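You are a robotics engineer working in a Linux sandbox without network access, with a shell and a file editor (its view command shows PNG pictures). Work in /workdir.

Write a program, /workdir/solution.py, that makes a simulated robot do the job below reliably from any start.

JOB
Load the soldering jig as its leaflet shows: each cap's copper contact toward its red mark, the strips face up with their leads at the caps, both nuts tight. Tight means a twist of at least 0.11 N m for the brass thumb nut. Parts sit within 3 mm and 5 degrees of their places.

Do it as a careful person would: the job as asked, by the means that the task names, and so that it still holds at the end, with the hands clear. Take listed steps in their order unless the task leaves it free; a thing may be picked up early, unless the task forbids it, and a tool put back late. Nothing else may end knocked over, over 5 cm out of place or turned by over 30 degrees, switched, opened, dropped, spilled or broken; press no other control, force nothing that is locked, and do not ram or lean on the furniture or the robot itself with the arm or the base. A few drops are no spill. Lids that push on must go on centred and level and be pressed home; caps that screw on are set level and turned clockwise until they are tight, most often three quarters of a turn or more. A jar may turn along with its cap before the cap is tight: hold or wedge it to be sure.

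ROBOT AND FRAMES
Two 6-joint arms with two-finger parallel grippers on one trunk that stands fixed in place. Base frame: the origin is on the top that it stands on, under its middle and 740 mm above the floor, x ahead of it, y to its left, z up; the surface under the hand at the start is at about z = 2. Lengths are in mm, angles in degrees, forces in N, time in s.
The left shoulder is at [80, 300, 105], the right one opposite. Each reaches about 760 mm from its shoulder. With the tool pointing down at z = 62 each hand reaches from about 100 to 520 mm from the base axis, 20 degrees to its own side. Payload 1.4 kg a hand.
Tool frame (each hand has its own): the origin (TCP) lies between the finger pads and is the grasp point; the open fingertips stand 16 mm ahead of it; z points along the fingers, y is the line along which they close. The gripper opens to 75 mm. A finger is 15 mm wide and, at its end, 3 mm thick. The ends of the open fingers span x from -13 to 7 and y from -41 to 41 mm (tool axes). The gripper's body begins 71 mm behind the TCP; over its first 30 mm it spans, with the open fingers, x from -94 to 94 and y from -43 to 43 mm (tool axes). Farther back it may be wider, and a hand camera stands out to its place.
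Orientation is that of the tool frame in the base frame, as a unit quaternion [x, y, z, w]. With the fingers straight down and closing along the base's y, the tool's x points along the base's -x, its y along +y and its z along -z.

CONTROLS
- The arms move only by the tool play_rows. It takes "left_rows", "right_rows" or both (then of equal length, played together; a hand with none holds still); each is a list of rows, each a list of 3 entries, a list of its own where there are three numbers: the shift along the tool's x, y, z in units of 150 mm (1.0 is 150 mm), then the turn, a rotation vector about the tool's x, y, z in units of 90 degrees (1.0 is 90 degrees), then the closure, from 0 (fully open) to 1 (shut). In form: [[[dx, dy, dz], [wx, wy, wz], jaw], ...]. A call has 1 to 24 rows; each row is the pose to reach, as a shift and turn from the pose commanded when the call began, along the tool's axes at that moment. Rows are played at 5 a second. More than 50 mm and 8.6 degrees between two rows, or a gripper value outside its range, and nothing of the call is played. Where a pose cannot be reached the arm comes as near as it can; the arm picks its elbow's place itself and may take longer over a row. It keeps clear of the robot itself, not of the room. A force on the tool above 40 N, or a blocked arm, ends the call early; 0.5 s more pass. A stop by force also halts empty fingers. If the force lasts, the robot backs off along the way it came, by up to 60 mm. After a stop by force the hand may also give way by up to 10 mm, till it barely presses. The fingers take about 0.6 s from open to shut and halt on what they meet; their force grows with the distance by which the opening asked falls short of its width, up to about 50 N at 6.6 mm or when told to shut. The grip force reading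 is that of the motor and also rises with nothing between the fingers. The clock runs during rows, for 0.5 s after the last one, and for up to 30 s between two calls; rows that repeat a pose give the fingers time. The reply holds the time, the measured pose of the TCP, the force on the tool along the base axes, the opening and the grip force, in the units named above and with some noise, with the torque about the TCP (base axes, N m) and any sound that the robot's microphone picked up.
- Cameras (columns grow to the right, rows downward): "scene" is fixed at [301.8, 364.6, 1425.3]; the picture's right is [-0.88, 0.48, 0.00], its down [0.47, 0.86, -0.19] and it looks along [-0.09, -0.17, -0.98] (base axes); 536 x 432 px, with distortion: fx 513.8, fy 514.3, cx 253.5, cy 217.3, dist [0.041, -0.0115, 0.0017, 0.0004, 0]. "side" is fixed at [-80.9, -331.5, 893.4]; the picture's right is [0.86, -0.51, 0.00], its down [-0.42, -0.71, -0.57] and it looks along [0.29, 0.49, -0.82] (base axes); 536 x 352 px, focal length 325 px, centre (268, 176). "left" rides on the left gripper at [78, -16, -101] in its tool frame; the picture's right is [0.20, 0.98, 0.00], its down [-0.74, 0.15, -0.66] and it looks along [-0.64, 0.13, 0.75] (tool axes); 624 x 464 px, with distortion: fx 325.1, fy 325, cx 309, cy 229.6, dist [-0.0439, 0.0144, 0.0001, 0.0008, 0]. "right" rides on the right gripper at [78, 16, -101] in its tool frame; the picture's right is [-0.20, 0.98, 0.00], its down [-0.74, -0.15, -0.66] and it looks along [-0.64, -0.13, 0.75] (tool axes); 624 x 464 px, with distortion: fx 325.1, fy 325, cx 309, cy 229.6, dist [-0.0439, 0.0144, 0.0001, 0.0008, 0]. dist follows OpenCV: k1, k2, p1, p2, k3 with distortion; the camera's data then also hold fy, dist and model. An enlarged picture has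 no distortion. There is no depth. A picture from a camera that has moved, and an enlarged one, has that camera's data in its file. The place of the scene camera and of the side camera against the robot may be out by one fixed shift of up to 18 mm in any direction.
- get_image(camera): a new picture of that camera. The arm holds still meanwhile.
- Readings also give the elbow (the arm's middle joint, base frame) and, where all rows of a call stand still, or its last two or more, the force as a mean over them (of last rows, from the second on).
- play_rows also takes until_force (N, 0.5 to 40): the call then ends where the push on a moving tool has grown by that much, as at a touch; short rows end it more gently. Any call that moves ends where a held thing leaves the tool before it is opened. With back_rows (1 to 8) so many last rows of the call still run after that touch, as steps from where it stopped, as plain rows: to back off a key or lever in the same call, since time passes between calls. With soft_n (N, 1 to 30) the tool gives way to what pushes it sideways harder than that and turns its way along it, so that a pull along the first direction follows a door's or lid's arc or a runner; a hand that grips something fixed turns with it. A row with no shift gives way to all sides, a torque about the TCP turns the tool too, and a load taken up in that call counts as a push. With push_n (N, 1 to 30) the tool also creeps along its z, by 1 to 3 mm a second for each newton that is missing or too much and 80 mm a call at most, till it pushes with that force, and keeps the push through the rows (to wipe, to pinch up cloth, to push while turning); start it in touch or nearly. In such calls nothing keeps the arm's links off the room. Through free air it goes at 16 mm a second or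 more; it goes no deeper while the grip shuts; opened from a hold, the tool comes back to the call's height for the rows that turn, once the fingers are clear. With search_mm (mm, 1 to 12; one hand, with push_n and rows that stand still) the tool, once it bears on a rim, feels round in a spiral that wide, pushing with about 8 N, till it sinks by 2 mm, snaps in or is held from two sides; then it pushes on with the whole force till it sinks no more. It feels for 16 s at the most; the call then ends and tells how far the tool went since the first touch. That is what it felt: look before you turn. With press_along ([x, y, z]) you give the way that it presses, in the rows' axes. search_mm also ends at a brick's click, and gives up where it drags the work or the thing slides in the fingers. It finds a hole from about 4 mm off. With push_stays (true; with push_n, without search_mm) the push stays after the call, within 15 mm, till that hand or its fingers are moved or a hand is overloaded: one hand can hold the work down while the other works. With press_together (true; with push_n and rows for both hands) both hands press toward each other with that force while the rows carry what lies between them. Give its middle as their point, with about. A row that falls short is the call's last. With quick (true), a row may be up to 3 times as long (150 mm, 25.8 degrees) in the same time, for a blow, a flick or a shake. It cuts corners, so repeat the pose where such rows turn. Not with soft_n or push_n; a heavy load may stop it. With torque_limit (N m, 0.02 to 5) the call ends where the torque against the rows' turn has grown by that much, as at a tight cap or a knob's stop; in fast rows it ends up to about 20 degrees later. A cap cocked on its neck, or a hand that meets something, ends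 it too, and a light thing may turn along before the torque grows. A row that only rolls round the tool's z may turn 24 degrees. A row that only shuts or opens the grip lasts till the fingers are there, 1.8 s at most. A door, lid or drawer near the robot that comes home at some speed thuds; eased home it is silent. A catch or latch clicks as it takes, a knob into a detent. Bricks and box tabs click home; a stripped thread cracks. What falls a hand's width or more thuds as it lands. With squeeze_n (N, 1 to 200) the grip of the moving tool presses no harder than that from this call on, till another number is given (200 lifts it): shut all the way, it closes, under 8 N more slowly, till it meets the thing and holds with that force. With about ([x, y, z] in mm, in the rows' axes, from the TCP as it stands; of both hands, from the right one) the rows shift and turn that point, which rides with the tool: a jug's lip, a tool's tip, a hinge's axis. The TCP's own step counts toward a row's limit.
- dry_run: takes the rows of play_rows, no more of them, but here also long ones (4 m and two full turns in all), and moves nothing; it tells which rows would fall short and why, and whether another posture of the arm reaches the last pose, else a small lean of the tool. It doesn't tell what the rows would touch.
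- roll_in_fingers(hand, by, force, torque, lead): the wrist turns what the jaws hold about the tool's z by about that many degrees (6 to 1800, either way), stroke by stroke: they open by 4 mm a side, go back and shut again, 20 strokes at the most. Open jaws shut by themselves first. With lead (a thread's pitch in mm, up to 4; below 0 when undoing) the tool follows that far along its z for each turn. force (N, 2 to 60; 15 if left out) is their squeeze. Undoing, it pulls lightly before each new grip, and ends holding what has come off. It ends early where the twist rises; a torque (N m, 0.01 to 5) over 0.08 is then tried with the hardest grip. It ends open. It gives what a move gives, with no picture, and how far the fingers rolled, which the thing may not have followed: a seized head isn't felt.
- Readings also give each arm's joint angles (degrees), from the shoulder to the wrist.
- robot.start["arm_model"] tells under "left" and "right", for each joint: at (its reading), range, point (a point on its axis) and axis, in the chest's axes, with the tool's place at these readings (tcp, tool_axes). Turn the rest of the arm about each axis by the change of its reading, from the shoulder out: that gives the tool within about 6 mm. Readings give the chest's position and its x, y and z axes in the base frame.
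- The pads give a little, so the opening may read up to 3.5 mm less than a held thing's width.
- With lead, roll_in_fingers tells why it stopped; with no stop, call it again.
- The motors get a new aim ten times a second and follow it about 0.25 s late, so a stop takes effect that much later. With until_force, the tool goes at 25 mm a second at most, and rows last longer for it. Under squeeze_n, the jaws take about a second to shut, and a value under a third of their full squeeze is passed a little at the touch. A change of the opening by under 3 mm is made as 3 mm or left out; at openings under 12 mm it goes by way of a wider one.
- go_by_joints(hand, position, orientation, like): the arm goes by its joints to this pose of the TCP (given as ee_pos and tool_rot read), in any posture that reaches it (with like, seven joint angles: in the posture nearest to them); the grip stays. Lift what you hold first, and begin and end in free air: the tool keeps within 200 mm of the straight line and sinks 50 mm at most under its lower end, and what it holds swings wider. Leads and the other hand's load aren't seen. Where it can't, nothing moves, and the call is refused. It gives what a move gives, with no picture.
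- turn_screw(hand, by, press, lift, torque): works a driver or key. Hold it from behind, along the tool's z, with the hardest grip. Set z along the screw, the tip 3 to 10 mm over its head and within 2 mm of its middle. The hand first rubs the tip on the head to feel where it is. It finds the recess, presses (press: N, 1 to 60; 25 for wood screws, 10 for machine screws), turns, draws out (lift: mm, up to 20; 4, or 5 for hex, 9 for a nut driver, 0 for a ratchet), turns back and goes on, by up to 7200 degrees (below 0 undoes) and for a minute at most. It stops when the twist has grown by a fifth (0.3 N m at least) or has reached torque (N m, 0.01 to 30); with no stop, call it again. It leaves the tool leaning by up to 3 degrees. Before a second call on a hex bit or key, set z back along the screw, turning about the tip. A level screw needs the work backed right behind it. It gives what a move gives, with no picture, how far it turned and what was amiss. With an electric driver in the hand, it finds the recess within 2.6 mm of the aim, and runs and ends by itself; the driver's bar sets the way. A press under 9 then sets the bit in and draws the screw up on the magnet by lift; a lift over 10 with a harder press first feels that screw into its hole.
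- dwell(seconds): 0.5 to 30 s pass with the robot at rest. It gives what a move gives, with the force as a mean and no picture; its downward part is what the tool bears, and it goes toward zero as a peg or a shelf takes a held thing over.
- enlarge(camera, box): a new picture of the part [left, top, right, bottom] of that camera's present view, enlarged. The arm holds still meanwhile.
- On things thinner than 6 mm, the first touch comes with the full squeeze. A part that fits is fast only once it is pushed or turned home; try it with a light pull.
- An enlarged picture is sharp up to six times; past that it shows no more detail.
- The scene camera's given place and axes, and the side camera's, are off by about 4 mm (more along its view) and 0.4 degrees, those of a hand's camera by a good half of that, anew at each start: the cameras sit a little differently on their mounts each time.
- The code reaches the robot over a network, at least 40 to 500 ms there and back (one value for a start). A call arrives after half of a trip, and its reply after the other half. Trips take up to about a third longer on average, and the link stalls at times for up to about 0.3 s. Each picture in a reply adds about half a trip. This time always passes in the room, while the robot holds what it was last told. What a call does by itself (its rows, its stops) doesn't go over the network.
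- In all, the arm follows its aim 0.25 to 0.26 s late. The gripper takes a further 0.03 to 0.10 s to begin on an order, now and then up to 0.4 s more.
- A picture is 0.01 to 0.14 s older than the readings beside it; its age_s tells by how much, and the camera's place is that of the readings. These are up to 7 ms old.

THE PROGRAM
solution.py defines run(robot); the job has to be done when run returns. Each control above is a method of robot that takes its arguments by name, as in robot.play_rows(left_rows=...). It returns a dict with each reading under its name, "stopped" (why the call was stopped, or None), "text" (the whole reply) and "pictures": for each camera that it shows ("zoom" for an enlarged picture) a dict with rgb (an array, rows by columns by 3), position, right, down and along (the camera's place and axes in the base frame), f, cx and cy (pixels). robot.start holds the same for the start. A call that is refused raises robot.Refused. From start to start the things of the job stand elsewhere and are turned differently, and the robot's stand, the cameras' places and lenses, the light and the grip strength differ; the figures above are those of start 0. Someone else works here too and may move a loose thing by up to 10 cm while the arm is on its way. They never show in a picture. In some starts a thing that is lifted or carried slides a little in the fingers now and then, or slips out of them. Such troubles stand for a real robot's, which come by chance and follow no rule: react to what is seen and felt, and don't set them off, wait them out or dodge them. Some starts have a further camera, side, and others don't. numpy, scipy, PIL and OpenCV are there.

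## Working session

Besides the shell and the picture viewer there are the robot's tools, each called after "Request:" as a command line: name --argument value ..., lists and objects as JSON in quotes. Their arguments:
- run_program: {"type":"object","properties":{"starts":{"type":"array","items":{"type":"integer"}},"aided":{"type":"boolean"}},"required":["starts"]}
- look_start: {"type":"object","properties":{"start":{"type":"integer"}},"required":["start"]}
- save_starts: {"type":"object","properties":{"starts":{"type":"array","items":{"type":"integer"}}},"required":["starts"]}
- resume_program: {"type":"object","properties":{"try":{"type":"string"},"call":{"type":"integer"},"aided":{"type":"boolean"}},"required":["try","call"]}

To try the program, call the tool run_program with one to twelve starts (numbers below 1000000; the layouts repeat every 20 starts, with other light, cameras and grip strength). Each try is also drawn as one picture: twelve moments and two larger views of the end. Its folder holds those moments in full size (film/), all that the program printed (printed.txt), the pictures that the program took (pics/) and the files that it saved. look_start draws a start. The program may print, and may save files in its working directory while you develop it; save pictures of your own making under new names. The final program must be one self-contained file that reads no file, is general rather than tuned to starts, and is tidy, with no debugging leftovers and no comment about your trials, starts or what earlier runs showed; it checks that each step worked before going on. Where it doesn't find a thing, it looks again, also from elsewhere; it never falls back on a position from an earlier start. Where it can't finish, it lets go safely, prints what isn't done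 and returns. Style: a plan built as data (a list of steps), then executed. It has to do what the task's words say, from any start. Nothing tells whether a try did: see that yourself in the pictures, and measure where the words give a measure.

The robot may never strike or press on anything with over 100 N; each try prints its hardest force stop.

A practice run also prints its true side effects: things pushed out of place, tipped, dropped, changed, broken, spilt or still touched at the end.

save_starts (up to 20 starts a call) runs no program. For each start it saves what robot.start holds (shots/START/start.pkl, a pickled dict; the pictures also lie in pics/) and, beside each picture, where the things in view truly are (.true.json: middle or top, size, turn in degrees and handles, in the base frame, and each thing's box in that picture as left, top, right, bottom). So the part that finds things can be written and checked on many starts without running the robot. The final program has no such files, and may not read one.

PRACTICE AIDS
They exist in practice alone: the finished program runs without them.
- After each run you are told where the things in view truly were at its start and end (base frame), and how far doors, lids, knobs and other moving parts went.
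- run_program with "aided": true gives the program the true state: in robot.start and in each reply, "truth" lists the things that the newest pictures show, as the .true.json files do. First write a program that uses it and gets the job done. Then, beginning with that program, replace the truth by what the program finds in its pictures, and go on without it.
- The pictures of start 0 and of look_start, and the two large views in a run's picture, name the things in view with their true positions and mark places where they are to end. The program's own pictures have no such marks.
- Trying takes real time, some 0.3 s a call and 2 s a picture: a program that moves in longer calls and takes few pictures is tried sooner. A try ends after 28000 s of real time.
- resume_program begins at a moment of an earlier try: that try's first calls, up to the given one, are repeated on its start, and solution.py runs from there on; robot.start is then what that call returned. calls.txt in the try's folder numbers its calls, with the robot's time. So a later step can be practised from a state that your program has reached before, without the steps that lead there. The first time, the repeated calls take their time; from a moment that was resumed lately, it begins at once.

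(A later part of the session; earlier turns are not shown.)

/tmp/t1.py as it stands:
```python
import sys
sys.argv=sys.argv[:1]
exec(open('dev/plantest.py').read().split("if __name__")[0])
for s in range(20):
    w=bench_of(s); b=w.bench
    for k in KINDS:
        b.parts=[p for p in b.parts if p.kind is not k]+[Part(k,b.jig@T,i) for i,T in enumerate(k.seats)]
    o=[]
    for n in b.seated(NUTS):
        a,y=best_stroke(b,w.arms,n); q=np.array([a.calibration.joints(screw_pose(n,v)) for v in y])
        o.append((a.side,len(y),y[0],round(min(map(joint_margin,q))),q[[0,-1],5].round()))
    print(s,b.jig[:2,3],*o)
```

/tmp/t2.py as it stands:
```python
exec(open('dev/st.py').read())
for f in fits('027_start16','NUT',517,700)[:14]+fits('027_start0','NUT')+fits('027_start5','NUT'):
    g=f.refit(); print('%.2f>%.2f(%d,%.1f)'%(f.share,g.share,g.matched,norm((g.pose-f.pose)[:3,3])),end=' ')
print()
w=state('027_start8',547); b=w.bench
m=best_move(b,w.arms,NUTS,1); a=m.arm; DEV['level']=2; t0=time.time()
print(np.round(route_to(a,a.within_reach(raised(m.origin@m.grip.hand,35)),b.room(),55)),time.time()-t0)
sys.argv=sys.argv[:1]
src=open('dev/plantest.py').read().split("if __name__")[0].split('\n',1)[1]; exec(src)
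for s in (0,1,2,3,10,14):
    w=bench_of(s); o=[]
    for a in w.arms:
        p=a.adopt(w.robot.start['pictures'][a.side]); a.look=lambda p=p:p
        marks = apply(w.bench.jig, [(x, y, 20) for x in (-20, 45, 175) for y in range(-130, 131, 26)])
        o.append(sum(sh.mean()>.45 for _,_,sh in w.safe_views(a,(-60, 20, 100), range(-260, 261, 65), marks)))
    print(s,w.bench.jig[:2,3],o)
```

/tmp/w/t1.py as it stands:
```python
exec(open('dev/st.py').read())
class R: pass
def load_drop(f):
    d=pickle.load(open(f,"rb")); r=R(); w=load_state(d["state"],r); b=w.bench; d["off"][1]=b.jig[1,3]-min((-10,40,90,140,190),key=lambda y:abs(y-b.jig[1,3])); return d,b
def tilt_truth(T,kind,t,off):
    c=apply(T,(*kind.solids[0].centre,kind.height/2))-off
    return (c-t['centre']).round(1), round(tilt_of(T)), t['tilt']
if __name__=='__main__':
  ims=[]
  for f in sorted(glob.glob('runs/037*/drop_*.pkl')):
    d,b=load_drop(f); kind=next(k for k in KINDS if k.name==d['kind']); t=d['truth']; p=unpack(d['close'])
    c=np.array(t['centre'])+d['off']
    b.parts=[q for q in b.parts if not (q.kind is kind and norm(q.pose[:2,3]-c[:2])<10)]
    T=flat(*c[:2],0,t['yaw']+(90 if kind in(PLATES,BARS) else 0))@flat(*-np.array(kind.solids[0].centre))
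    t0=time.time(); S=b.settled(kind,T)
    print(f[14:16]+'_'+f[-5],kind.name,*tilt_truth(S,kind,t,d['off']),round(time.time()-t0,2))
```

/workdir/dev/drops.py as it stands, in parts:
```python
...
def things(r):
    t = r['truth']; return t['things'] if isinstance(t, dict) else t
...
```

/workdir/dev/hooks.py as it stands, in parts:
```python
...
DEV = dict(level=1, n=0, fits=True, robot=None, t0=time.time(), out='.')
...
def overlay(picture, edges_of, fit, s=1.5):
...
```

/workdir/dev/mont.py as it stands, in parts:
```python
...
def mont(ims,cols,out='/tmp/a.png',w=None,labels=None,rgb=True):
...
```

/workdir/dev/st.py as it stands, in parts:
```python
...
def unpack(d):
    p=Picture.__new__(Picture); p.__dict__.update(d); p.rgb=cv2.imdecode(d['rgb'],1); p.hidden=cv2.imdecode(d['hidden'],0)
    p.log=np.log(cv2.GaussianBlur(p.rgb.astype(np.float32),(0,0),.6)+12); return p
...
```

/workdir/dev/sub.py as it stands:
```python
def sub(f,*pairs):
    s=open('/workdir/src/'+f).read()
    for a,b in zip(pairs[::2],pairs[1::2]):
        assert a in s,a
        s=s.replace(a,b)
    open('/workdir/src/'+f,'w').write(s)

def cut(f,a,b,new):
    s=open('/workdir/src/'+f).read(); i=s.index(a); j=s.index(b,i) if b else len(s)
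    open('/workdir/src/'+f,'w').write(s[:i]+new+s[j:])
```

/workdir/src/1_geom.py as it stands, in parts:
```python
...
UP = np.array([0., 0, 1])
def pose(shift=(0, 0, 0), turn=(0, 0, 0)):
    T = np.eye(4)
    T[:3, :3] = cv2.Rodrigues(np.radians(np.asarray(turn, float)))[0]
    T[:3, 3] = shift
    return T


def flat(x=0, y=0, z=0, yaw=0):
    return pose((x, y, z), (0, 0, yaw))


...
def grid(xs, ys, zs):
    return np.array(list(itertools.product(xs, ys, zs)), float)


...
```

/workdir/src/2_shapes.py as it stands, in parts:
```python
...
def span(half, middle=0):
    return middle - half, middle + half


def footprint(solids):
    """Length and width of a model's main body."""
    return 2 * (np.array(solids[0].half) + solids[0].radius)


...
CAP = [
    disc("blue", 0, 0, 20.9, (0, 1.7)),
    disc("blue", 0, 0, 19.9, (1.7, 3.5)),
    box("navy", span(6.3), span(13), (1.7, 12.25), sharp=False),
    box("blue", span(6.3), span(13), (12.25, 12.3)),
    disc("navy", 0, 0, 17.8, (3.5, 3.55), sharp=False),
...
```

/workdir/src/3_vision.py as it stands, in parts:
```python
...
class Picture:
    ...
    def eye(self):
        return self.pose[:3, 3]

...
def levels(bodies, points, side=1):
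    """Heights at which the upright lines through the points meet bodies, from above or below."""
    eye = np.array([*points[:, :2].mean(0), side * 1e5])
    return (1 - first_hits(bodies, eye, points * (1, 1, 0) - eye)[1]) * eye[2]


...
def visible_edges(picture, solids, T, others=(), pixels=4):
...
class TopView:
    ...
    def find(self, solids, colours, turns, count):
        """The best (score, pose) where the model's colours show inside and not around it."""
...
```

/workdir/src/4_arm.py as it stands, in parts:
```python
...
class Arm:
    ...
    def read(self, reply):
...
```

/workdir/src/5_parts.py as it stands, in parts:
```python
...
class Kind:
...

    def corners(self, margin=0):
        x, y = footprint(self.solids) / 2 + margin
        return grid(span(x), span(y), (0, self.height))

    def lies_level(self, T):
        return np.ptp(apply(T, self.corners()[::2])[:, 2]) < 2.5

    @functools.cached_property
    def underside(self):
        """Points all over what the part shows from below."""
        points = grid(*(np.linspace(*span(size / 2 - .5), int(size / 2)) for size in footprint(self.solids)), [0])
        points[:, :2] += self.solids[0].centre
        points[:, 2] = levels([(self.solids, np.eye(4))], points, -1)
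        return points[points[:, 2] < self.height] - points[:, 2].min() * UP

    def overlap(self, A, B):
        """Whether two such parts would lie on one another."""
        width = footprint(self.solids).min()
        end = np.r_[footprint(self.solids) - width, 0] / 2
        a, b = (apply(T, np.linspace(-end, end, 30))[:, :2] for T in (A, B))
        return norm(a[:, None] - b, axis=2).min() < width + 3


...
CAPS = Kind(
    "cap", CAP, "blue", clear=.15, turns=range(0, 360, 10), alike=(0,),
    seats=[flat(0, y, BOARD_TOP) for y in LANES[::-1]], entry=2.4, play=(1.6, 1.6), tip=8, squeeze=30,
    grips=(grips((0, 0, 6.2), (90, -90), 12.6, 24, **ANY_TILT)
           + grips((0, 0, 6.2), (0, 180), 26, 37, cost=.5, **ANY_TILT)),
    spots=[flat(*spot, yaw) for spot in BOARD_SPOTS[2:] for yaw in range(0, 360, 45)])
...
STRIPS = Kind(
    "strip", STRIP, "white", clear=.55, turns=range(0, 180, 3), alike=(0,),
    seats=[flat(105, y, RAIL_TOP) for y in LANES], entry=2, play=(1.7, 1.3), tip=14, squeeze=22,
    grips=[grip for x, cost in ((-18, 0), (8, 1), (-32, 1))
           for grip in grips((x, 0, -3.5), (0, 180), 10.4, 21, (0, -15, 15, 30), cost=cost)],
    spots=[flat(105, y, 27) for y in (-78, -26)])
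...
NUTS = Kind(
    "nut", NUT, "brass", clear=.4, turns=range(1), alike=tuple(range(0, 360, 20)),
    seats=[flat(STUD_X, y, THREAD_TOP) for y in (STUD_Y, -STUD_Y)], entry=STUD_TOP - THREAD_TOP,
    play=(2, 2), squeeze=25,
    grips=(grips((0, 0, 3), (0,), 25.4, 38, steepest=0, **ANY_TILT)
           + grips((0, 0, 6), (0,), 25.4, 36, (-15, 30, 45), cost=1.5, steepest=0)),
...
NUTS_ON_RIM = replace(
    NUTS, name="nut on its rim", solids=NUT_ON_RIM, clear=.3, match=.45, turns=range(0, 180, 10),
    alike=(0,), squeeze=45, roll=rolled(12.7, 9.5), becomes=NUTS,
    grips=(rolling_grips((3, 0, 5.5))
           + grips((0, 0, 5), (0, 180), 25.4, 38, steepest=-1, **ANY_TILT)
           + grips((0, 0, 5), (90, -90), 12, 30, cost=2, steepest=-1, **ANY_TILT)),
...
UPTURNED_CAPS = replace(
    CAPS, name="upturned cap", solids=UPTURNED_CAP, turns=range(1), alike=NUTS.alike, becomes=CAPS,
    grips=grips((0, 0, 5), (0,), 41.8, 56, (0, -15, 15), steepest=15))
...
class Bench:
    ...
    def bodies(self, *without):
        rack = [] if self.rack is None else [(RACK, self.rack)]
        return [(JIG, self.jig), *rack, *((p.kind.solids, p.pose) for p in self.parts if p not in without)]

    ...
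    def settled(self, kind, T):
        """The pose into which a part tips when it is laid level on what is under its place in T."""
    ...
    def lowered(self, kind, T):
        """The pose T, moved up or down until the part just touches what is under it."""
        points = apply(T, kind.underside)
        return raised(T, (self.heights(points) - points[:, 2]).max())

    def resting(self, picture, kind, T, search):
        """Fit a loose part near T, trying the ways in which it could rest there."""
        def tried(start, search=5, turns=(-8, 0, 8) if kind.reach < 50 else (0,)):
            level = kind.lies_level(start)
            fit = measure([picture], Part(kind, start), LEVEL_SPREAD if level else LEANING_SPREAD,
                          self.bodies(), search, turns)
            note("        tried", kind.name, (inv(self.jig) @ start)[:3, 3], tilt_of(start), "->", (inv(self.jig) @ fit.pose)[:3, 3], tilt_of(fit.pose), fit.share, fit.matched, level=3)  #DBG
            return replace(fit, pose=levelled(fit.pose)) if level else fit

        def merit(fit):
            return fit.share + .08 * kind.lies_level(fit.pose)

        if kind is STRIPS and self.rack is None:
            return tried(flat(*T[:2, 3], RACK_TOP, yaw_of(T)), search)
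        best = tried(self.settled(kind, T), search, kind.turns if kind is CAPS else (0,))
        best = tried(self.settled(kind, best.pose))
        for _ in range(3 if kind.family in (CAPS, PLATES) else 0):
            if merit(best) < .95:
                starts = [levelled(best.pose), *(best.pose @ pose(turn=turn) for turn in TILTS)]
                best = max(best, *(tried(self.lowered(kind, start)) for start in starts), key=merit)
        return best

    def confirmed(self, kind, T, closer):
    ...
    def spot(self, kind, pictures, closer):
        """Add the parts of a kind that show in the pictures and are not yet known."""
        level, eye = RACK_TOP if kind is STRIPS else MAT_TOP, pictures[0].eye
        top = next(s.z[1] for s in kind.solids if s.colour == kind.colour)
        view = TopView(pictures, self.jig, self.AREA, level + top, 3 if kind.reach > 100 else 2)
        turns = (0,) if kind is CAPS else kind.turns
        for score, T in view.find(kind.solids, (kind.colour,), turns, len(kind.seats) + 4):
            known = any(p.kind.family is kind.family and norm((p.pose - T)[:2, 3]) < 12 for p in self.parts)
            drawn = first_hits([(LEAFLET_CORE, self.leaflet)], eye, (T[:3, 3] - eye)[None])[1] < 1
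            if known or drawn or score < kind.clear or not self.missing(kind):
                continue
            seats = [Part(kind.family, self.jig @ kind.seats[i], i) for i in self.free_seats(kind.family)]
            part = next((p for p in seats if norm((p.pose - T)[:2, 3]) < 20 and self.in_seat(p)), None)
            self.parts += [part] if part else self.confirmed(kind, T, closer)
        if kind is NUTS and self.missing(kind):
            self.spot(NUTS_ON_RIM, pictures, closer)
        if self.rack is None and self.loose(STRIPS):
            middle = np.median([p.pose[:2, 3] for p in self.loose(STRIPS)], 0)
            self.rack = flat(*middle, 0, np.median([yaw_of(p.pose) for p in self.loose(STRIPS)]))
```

```bash
cd /workdir && cat > /tmp/w/a.py <<'E'
exec(open('/tmp/w/t1.py').read().split("if __name__")[0])
DEV['level']=3
d,b=load_drop('runs/037_start41/drop_1.pkl'); t=d['truth']; print(t); p=unpack(d['close']); c=np.array(t['centre'])+d['off']
f=b.resting(p,CAPS,flat(*c[:2]),14)
ims=[overlay(p,lambda p,T:visible_edges(p,CAP,T,b.bodies()),f,1.5)]
print([(q.kind.name,q.pose[:3,3].round(),q.seat) for q in b.parts], c)
mont(ims,1,w=900)
E
OPENBLAS_NUM_THREADS=1 python3 /tmp/w/a.py | grep -v votes
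```

```text
{'name': 'blue switch cap', 'centre': [382.0, 158.0, 17.0], 'size': [42.0, 42.0, 13.0], 'yaw': 178.0, 'tilt': 28, 'foot_top_z': [1.0, 33.0]}
         tried cap [127.43 167.3   10.83] 19.12 -> [126.97 166.36  11.6 ] 21.86 0.64 103
         tried cap [126.97 166.36  10.78] 25.37 -> [126.74 165.32  11.28] 27.89 0.65 102
         tried cap [126.74 165.32  14.  ] 0.0 -> [126.78 167.31  14.02] 0.08 0.45 75
         tried cap [126.74 165.32  11.61] 27.89 -> [126.69 165.2   11.42] 28.61 0.66 105
         tried cap [126.74 165.32  12.62] 13.93 -> [126.92 165.42  12.86] 14.96 0.49 80
         tried cap [126.74 165.32  15.69] 41.88 -> [127.13 162.62  17.53] 40.65 0.5 80
         tried cap [126.74 165.32  16.4 ] 30.32 -> [126.03 164.17  16.6 ] 29.31 0.43 67
         tried cap [126.74 165.32  15.81] 31.58 -> [129.88 165.33  16.98] 27.19 0.41 63
         tried cap [126.69 165.2   14.  ] 0.0 -> [126.82 167.07  14.01] 0.03 0.45 76
         tried cap [126.69 165.2   11.82] 28.61 -> [126.7  165.19  11.45] 28.59 0.66 105
         tried cap [126.69 165.2   12.5 ] 14.63 -> [126.92 165.41  12.77] 15.18 0.5 82
         tried cap [126.69 165.2   15.86] 42.6 -> [127.01 161.64  18.55] 43.1 0.53 83
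         tried cap [126.69 165.2   16.4 ] 31.06 -> [125.96 164.24  16.72] 29.43 0.45 70
         tried cap [126.69 165.2   15.66] 32.1 -> [127.61 164.42  16.46] 29.26 0.34 51
         tried cap [126.69 165.2   14.  ] 0.0 -> [126.82 167.07  14.01] 0.03 0.45 76
         tried cap [126.69 165.2   11.82] 28.61 -> [126.7  165.19  11.45] 28.59 0.66 105
         tried cap [126.69 165.2   12.5 ] 14.63 -> [126.92 165.41  12.77] 15.18 0.5 82
         tried cap [126.69 165.2   15.86] 42.6 -> [127.01 161.64  18.55] 43.1 0.53 83
         tried cap [126.69 165.2   16.4 ] 31.06 -> [125.96 164.24  16.72] 29.43 0.45 70
         tried cap [126.69 165.2   15.66] 32.1 -> [127.61 164.42  16.46] 29.26 0.34 51
[('cap', array([393., 411.,   3.]), None), ('cap', array([248., 333.,   2.]), None), ('cap', array([429., 284.,   2.]), None), ('keeper plate', array([365., 209.,   3.]), None), ('strip', array([ 326., -329.,   24.]), None), ('strip', array([ 326., -267.,   24.]), None), ('strip', array([ 327., -391.,   24.]), None), ('strip', array([ 326., -360.,   24.]), None), ('strip', array([ 326., -298.,   24.]), None), ('pressure bar', array([ 376., -189.,    2.]), None), ('nut', array([ 538., -282.,    2.]), None), ('nut', array([ 453., -261.,    2.]), None), ('cap', array([ 202., -108.,   20.]), 99)] [382.96 154.11  17.  ]
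```

View /tmp/a.png

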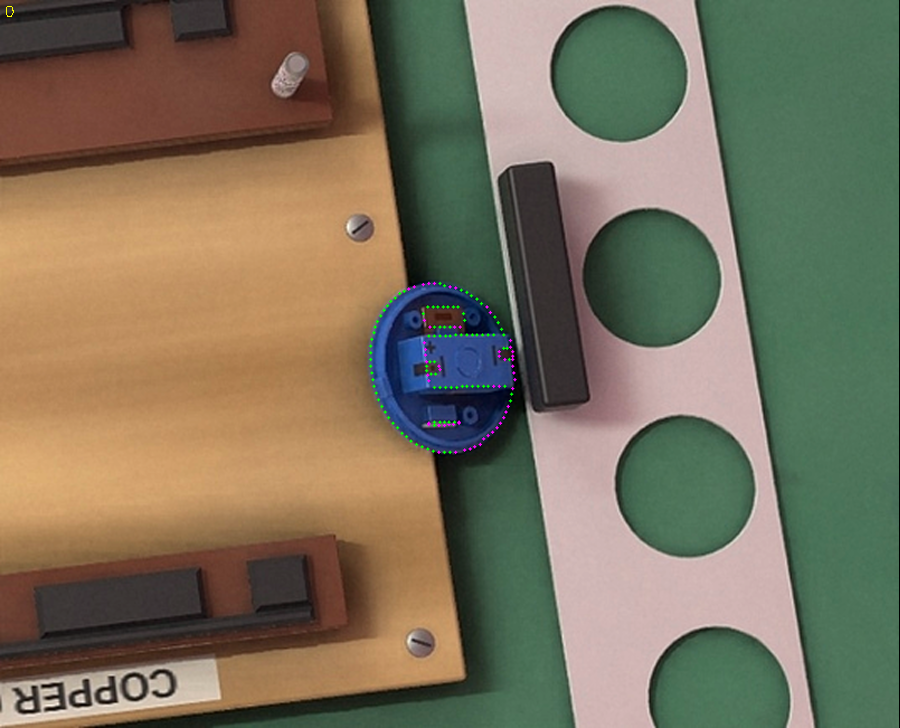

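```bash
cd /workdir && OPENBLAS_NUM_THREADS=1 python3 /tmp/w/t2.py 2 cap | grep -v "votes\|tried" | grep -B0 "plain\|NONE\|41_1\|spotted upt" | tr '\n' ' '; OPENBLAS_NUM_THREADS=1 python3 /tmp/w/t2.py 3 41_1 | grep -v votes | head -24
```

```text
       plain 0.6 --        plain 0.69 --        plain 0.58 --        plain 0.85 --        plain 0.99 --    spotted upturned cap 0.44 34 [128.19 167.28  14.01] -15.6 0.0  41_1 cap score 0.30 [-1.  3.] ('NONE', 28) 3.5 --        plain 0.77 --        plain 0.61 --        plain 0.61 --        plain 0.59 --        plain 0.54 --        plain 0.61 --    spotted upturned cap 0.16 13 [ 74.49 172.15  14.24] -0.69 0.0  44_1 cap score 0.24 [7. 0.] ('NONE', 103) 3.4 --        plain 0.79 --        plain 0.57 --        plain 0.65 --        plain 1.1 --        plain 0.89 --        plain 1.17 --        plain 1.18 --        plain 0.88 --        plain 0.69 --        plain 0.64          tried cap [126.   170.    19.37] 15.25 -> [127.66 168.26  18.92] 12.4 0.51 85
         tried cap [127.66 168.26  19.07] 14.38 -> [127.87 168.29  19.19] 13.65 0.5 84
         tried cap [127.87 168.29  24.13] 0.0 -> [127.52 166.05  24.14] 0.05 0.38 64
         tried cap [127.87 168.29  19.58] 13.65 -> [128.18 168.23  20.34] 11.74 0.51 86
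         tried cap [127.87 168.29  23.52] 27.49 -> [128.5  167.92  24.09] 24.4 0.46 78
         tried cap [127.87 168.29  24.52] 2.86 -> [128.13 165.84  24.48] 2.93 0.42 70
         tried cap [127.87 168.29  20.03] 17.32 -> [126.73 167.9   20.78] 13.67 0.39 66
         tried cap [127.87 168.29  21.27] 21.39 -> [130.45 167.78  21.69] 20.73 0.26 42
         tried cap [128.18 168.23  24.13] 0.0 -> [127.47 166.02  24.15] 0.02 0.38 63
         tried cap [128.18 168.23  20.42] 11.74 -> [128.11 168.07  20.57] 11.73 0.51 86
         tried cap [128.18 168.23  22.86] 25.39 -> [128.38 168.01  23.07] 23.14 0.48 80
         tried cap [128.18 168.23  25.37] 4.75 -> [128.45 164.9   25.8 ] 6.16 0.44 75
         tried cap [128.18 168.23  20.76] 14.99 -> [127.26 167.88  21.01] 12.53 0.38 63
         tried cap [128.18 168.23  21.18] 20.93 -> [131.06 167.95  22.55] 18.26 0.31 50
         tried cap [128.18 168.23  24.13] 0.0 -> [127.47 166.02  24.15] 0.02 0.38 63
         tried cap [128.18 168.23  20.42] 11.74 -> [128.11 168.07  20.57] 11.73 0.51 86
         tried cap [128.18 168.23  22.86] 25.39 -> [128.38 168.01  23.07] 23.14 0.48 80
         tried cap [128.18 168.23  25.37] 4.75 -> [128.45 164.9   25.8 ] 6.16 0.44 75
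         tried cap [128.18 168.23  20.76] 14.99 -> [127.26 167.88  21.01] 12.53 0.38 63
         tried cap [128.18 168.23  21.18] 20.93 -> [131.06 167.95  22.55] 18.26 0.31 50
   spotted cap 0.51 86 [128.18 168.23  20.34] -6.64 11.74 
         tried upturned cap [126.   170.31  14.56] 2.62 -> [129.9  168.25  14.46] 2.63 0.27 21
         tried upturned cap [129.9  168.16  13.87] 0.75 -> [130.14 167.6   13.89] 0.75 0.23 18
         tried upturned cap [130.14 167.6   14.  ] 0.0 -> [128.19 167.28  14.01] 0.0 0.44 34
```

```bash
cd /workdir && cat > /tmp/w/e3.py <<'E'
exec(open('dev/sub.py').read())
cut('5_parts.py','    @functools.cached_property','    def overlap(','''    @functools.cached_property
    def underside(self):
        """Points all over what the part shows from below, drawn in so that its sides may touch things."""
        half, middle = footprint(self.solids) / 2, (*self.solids[0].centre, 0)
        points = grid(*(np.linspace(*span(size - .5), int(size)) for size in half), [0])
        heights = levels([(self.solids, np.eye(4))], points + middle, -1)
        points = points * (*1 - 2.5 / half, 0) + middle + np.outer(np.minimum(heights, 99) - heights.min(), UP)
        return points[heights < self.height]

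''')
sub('5_parts.py','''key=merit)
        return best
''','''key=merit)
        return best if kind.lies_level(best.pose) else tried(self.lowered(kind, best.pose))
''')
E
python3 /tmp/w/e3.py; OPENBLAS_NUM_THREADS=1 python3 /tmp/w/t2.py 0 | grep -v " 0, 0)\]"
```

```text
40_1 cap score 0.28 [ 3. -3.] [('cap', array([ 0.4, -0.1, -1.2]), 0, 2)] 2.1
40_2 cap score 0.30 [ 6. -1.] [('cap', array([0.5, 0. , 0.5]), 23, 22)] 2.1
40_5 nut score 0.36 [ -4. -63.] ('NONE', 90) 0.3
40_6 nut score 0.42 [-193.  -37.] ('NONE', 90) 0.2
40_8 keeper plate score 0.49 [15. -5.] [('keeper plate', array([0.5, 0.1, 1.7]), 12, 14)] 0.6
41_0 cap score 0.19 [-3. -2.] ('NONE', 25) 3.4
41_1 cap score 0.30 [-1.  3.] [('cap', array([-0.8,  0.9, -0.8]), 29, 28)] 2.0
41_2 cap score 0.21 [-1. -2.] [('cap', array([ 1., -0., -0.]), 5, 6)] 2.0
41_5 nut score 0.39 [ 1. -0.] [('upturned nut', array([ 0.5, -0.6,  0.5]), 0, 174)] 0.3
43_1 cap score 0.38 [1. 1.] [('cap', array([ 0. , -0.3,  2.7]), 6, 6)] 1.1
43_2 cap score 0.34 [6. 8.] [('cap', array([ 0.1, -0.2,  1.4]), 19, 19)] 1.9
43_3 cap score 0.38 [5. 5.] [('cap', array([ 0.4, -0.1, -0.1]), 7, 6)] 1.1
43_5 nut score 0.53 [-0.  0.] [('nut', array([-0.9, -0.2,  1.5]), 0, 11)] 0.1
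43_6 nut score 0.30 [ 1. -0.] [('upturned nut', array([ 0.6, -0.8, -0.4]), 0, 180)] 0.3
44_0 cap score 0.41 [ 1. -1.] [('cap', array([-0.7, -0.8,  1.9]), 7, 6)] 1.3
44_1 cap score 0.24 [7. 0.] ('NONE', 103) 3.4
44_2 cap score 0.24 [11. -3.] [('cap', array([ 1.2, -0.5, -0.7]), 19, 19)] 2.2
44_3 cap score 0.44 [10.  1.] [('cap', array([-0.6, -0.4,  0.8]), 19, 18)] 2.3
47_0 cap score 0.14 [ 4. -2.] [('cap', array([0.2, 0.5, 0.5]), 23, 23)] 1.9
47_2 cap score 0.16 [ -2. -12.] [('cap', array([ 0.1, -0.2, -0.2]), 1, 0)] 1.9
47_4 cap score 0.29 [-2. -9.] [('cap', array([ 0.1,  0.1, -0.1]), 8, 8)] 1.9
47_5 nut score 0.24 [ 197. -262.] ('NONE', 90) 0.2
47_6 nut score 0.61 [0. 1.] [('upturned nut', array([-0.3,  0.4, -0.5]), 0, 180)] 0.3
47_7 pressure bar score 0.39 [ 0. -4.] ('NONE', 0) 0.3
50_8 keeper plate score 0.34 [13. -3.] [('keeper plate', array([-0.3, -0.1,  2.1]), 20, 17)] 1.0
```

```bash
cd /workdir && OPENBLAS_NUM_THREADS=1 python3 /tmp/w/t2.py 3 41_0 | grep -v votes | head -22
```

```text
         tried cap [-58. -96.   2.] 0.0 -> [-51.27 -94.05   1.94] 0.03 0.25 32
         tried cap [-51.27 -94.05   9.11] 23.66 -> [-51.8  -92.54   9.43] 23.71 0.41 61
         tried cap [-51.8  -92.54  14.1 ] 0.0 -> [-48.16 -92.64  14.  ] 0.03 0.28 45
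         tried cap [-51.8  -92.54   9.2 ] 23.71 -> [-51.2  -92.53   9.61] 25.23 0.39 59
         tried cap [-51.8  -92.54  12.6 ] 35.72 -> [-44.74 -91.05  15.97] 37.17 0.34 51
         tried cap [-51.8  -92.54  13.17] 15.21 -> [-47.99 -95.31  13.41] 16.29 0.34 54
         tried cap [-51.8  -92.54  12.12] 34.06 -> [-52.19 -93.83  11.46] 32.25 0.26 36
         tried cap [-51.8  -92.54  12.76] 18.49 -> [-47.78 -92.5   13.58] 19.76 0.35 55
         tried cap [-51.8  -92.54  14.1 ] 0.0 -> [-48.16 -92.64  14.  ] 0.03 0.28 45
         tried cap [-51.8  -92.54   9.2 ] 23.71 -> [-51.2  -92.53   9.61] 25.23 0.39 59
         tried cap [-51.8  -92.54  12.6 ] 35.72 -> [-44.74 -91.05  15.97] 37.17 0.34 51
         tried cap [-51.8  -92.54  13.17] 15.21 -> [-47.99 -95.31  13.41] 16.29 0.34 54
         tried cap [-51.8  -92.54  12.12] 34.06 -> [-52.19 -93.83  11.46] 32.25 0.26 36
         tried cap [-51.8  -92.54  12.76] 18.49 -> [-47.78 -92.5   13.58] 19.76 0.35 55
         tried cap [-51.8  -92.54  14.1 ] 0.0 -> [-48.16 -92.64  14.  ] 0.03 0.28 45
         tried cap [-51.8  -92.54   9.2 ] 23.71 -> [-51.2  -92.53   9.61] 25.23 0.39 59
         tried cap [-51.8  -92.54  12.6 ] 35.72 -> [-44.74 -91.05  15.97] 37.17 0.34 51
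         tried cap [-51.8  -92.54  13.17] 15.21 -> [-47.99 -95.31  13.41] 16.29 0.34 54
         tried cap [-51.8  -92.54  12.12] 34.06 -> [-52.19 -93.83  11.46] 32.25 0.26 36
         tried cap [-51.8  -92.54  12.76] 18.49 -> [-47.78 -92.5   13.58] 19.76 0.35 55
         tried cap [-51.8  -92.54   9.2 ] 23.71 -> [-51.2  -92.53   9.61] 25.23 0.39 59
   spotted cap 0.39 59 [-51.2  -92.53   9.61] -111.74 25.23 
```

View /tmp/a.png

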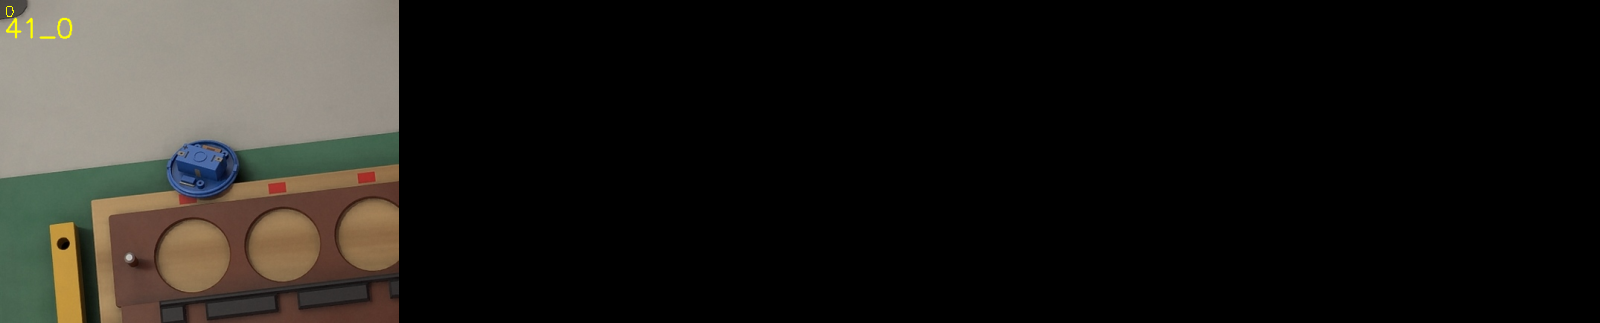

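```bash
cd /workdir && cat > /tmp/w/e4.py <<'E'
exec(open('dev/sub.py').read())
sub('5_parts.py','def tried(start, search=5, turns=(-8, 0, 8) if kind.reach < 50 else (0,)):','def tried(start, search=5):',
'''        if kind is STRIPS and self.rack is None:
            return tried(''','''        turns = range(0, 360, 15) if kind is CAPS else (-12, 0, 12) if kind is NUTS_ON_RIM else (0,)
        if kind is STRIPS and self.rack is None:
            return tried(''',
'''        best = tried(self.settled(kind, T), search, kind.turns if kind is CAPS else (0,))
        best = tried(self.settled(kind, best.pose))
''','''        best = tried(self.settled(kind, tried(self.settled(kind, T), search).pose))
''','clear=.15, turns=range(0, 360, 10), alike=(0,),','clear=.1, turns=range(1), alike=(0,),',
'''        turns = (0,) if kind is CAPS else kind.turns
        for score, T in view.find(kind.solids, (kind.colour,), turns, ''','''        for score, T in view.find(kind.solids, (kind.colour,), kind.turns, ''',
'turns=range(1), alike=NUTS.alike, becomes=CAPS','alike=NUTS.alike, becomes=CAPS')
E
python3 /tmp/w/e4.py; sed -i 's/(0,) if kind is CAPS else kind.turns/kind.turns/' /tmp/w/t2.py; OPENBLAS_NUM_THREADS=1 python3 /tmp/w/t2.py 0 cap plate| awk '{$2="";$3="";print}' | sed 's/array//; s/  */ /g'
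```

```text
40_0 0.37 [-0. -1.] [('cap', ([-0. , -0.3, 0.6]), 0, 0)] 0.7
40_1 0.28 [ 3. -3.] [('cap', ([ 0.4, -0.1, -1.2]), 0, 2)] 6.0
40_2 0.30 [ 6. -1.] [('cap', ([ 0.7, -0.1, -0.1]), 20, 22)] 6.6
40_3 0.24 [ 7. -4.] [('cap', ([ 0.1, -0.1, 0.6]), 0, 0)] 0.7
40_8 score 0.49 [15. -5.] [('keeper plate', ([0.5, 0.1, 1.7]), 12, 14)] 0.6
41_0 0.19 [-3. -2.] [('cap', ([1.7, 0.2, 0.4]), 27, 25)] 6.4
41_1 0.30 [-1. 3.] [('cap', ([-0.8, 0.9, -0.8]), 28, 28)] 6.5
41_2 0.21 [-1. -2.] [('cap', ([ 1., -0., -0.]), 5, 6)] 6.3
43_0 0.35 [-0. 0.] [('cap', ([ 0.2, -0.3, 0.2]), 0, 0)] 5.1
43_1 0.38 [1. 1.] [('cap', ([ 0.1, -0.3, 2.7]), 6, 6)] 4.4
43_2 0.34 [6. 8.] [('cap', ([ 0.1, -0.2, 1.4]), 19, 19)] 5.7
43_3 0.38 [5. 5.] [('cap', ([ 0.4, -0.1, -0.1]), 7, 6)] 2.5
44_0 0.41 [ 1. -1.] [('cap', ([-0.7, -0.8, 1.9]), 7, 6)] 2.9
44_1 0.24 [7. 0.] ('NONE', 103) 7.5
44_2 0.24 [11. -3.] [('cap', ([ 1.2, -0.5, -0.7]), 19, 19)] 6.9
44_3 0.44 [10. 1.] [('cap', ([-0.6, -0.4, 0.8]), 19, 18)] 7.0
44_4 0.29 [6. 1.] [('cap', ([0.1, 0.4, 0.1]), 0, 0)] 0.8
47_0 0.14 [ 4. -2.] [('cap', ([0.4, 0.1, 1.3]), 26, 23)] 6.1
47_1 0.31 [-0. -6.] [('cap', ([0.2, 0.3, 0.3]), 0, 0)] 6.1
47_2 0.16 [ -2. -12.] [('cap', ([ 0. , -0.7, -1. ]), 0, 0)] 6.0
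47_3 0.17 [-1. -5.] [('cap', ([-0. , 0.3, -0.3]), 0, 0)] 6.1
47_4 0.29 [-2. -9.] [('cap', ([ 0.1, 0.1, -0.1]), 8, 8)] 6.3
50_0 0.35 [ 1. -0.] [('cap', ([-0.5, 0.3, 0.4]), 0, 0)] 0.8
50_1 0.26 [1. 1.] [('cap', ([-1. , 0.6, 0.6]), 0, 0)] 6.9
50_8 score 0.34 [13. -3.] [('keeper plate', ([-0.3, -0.1, 2.1]), 20, 17)] 1.0
```

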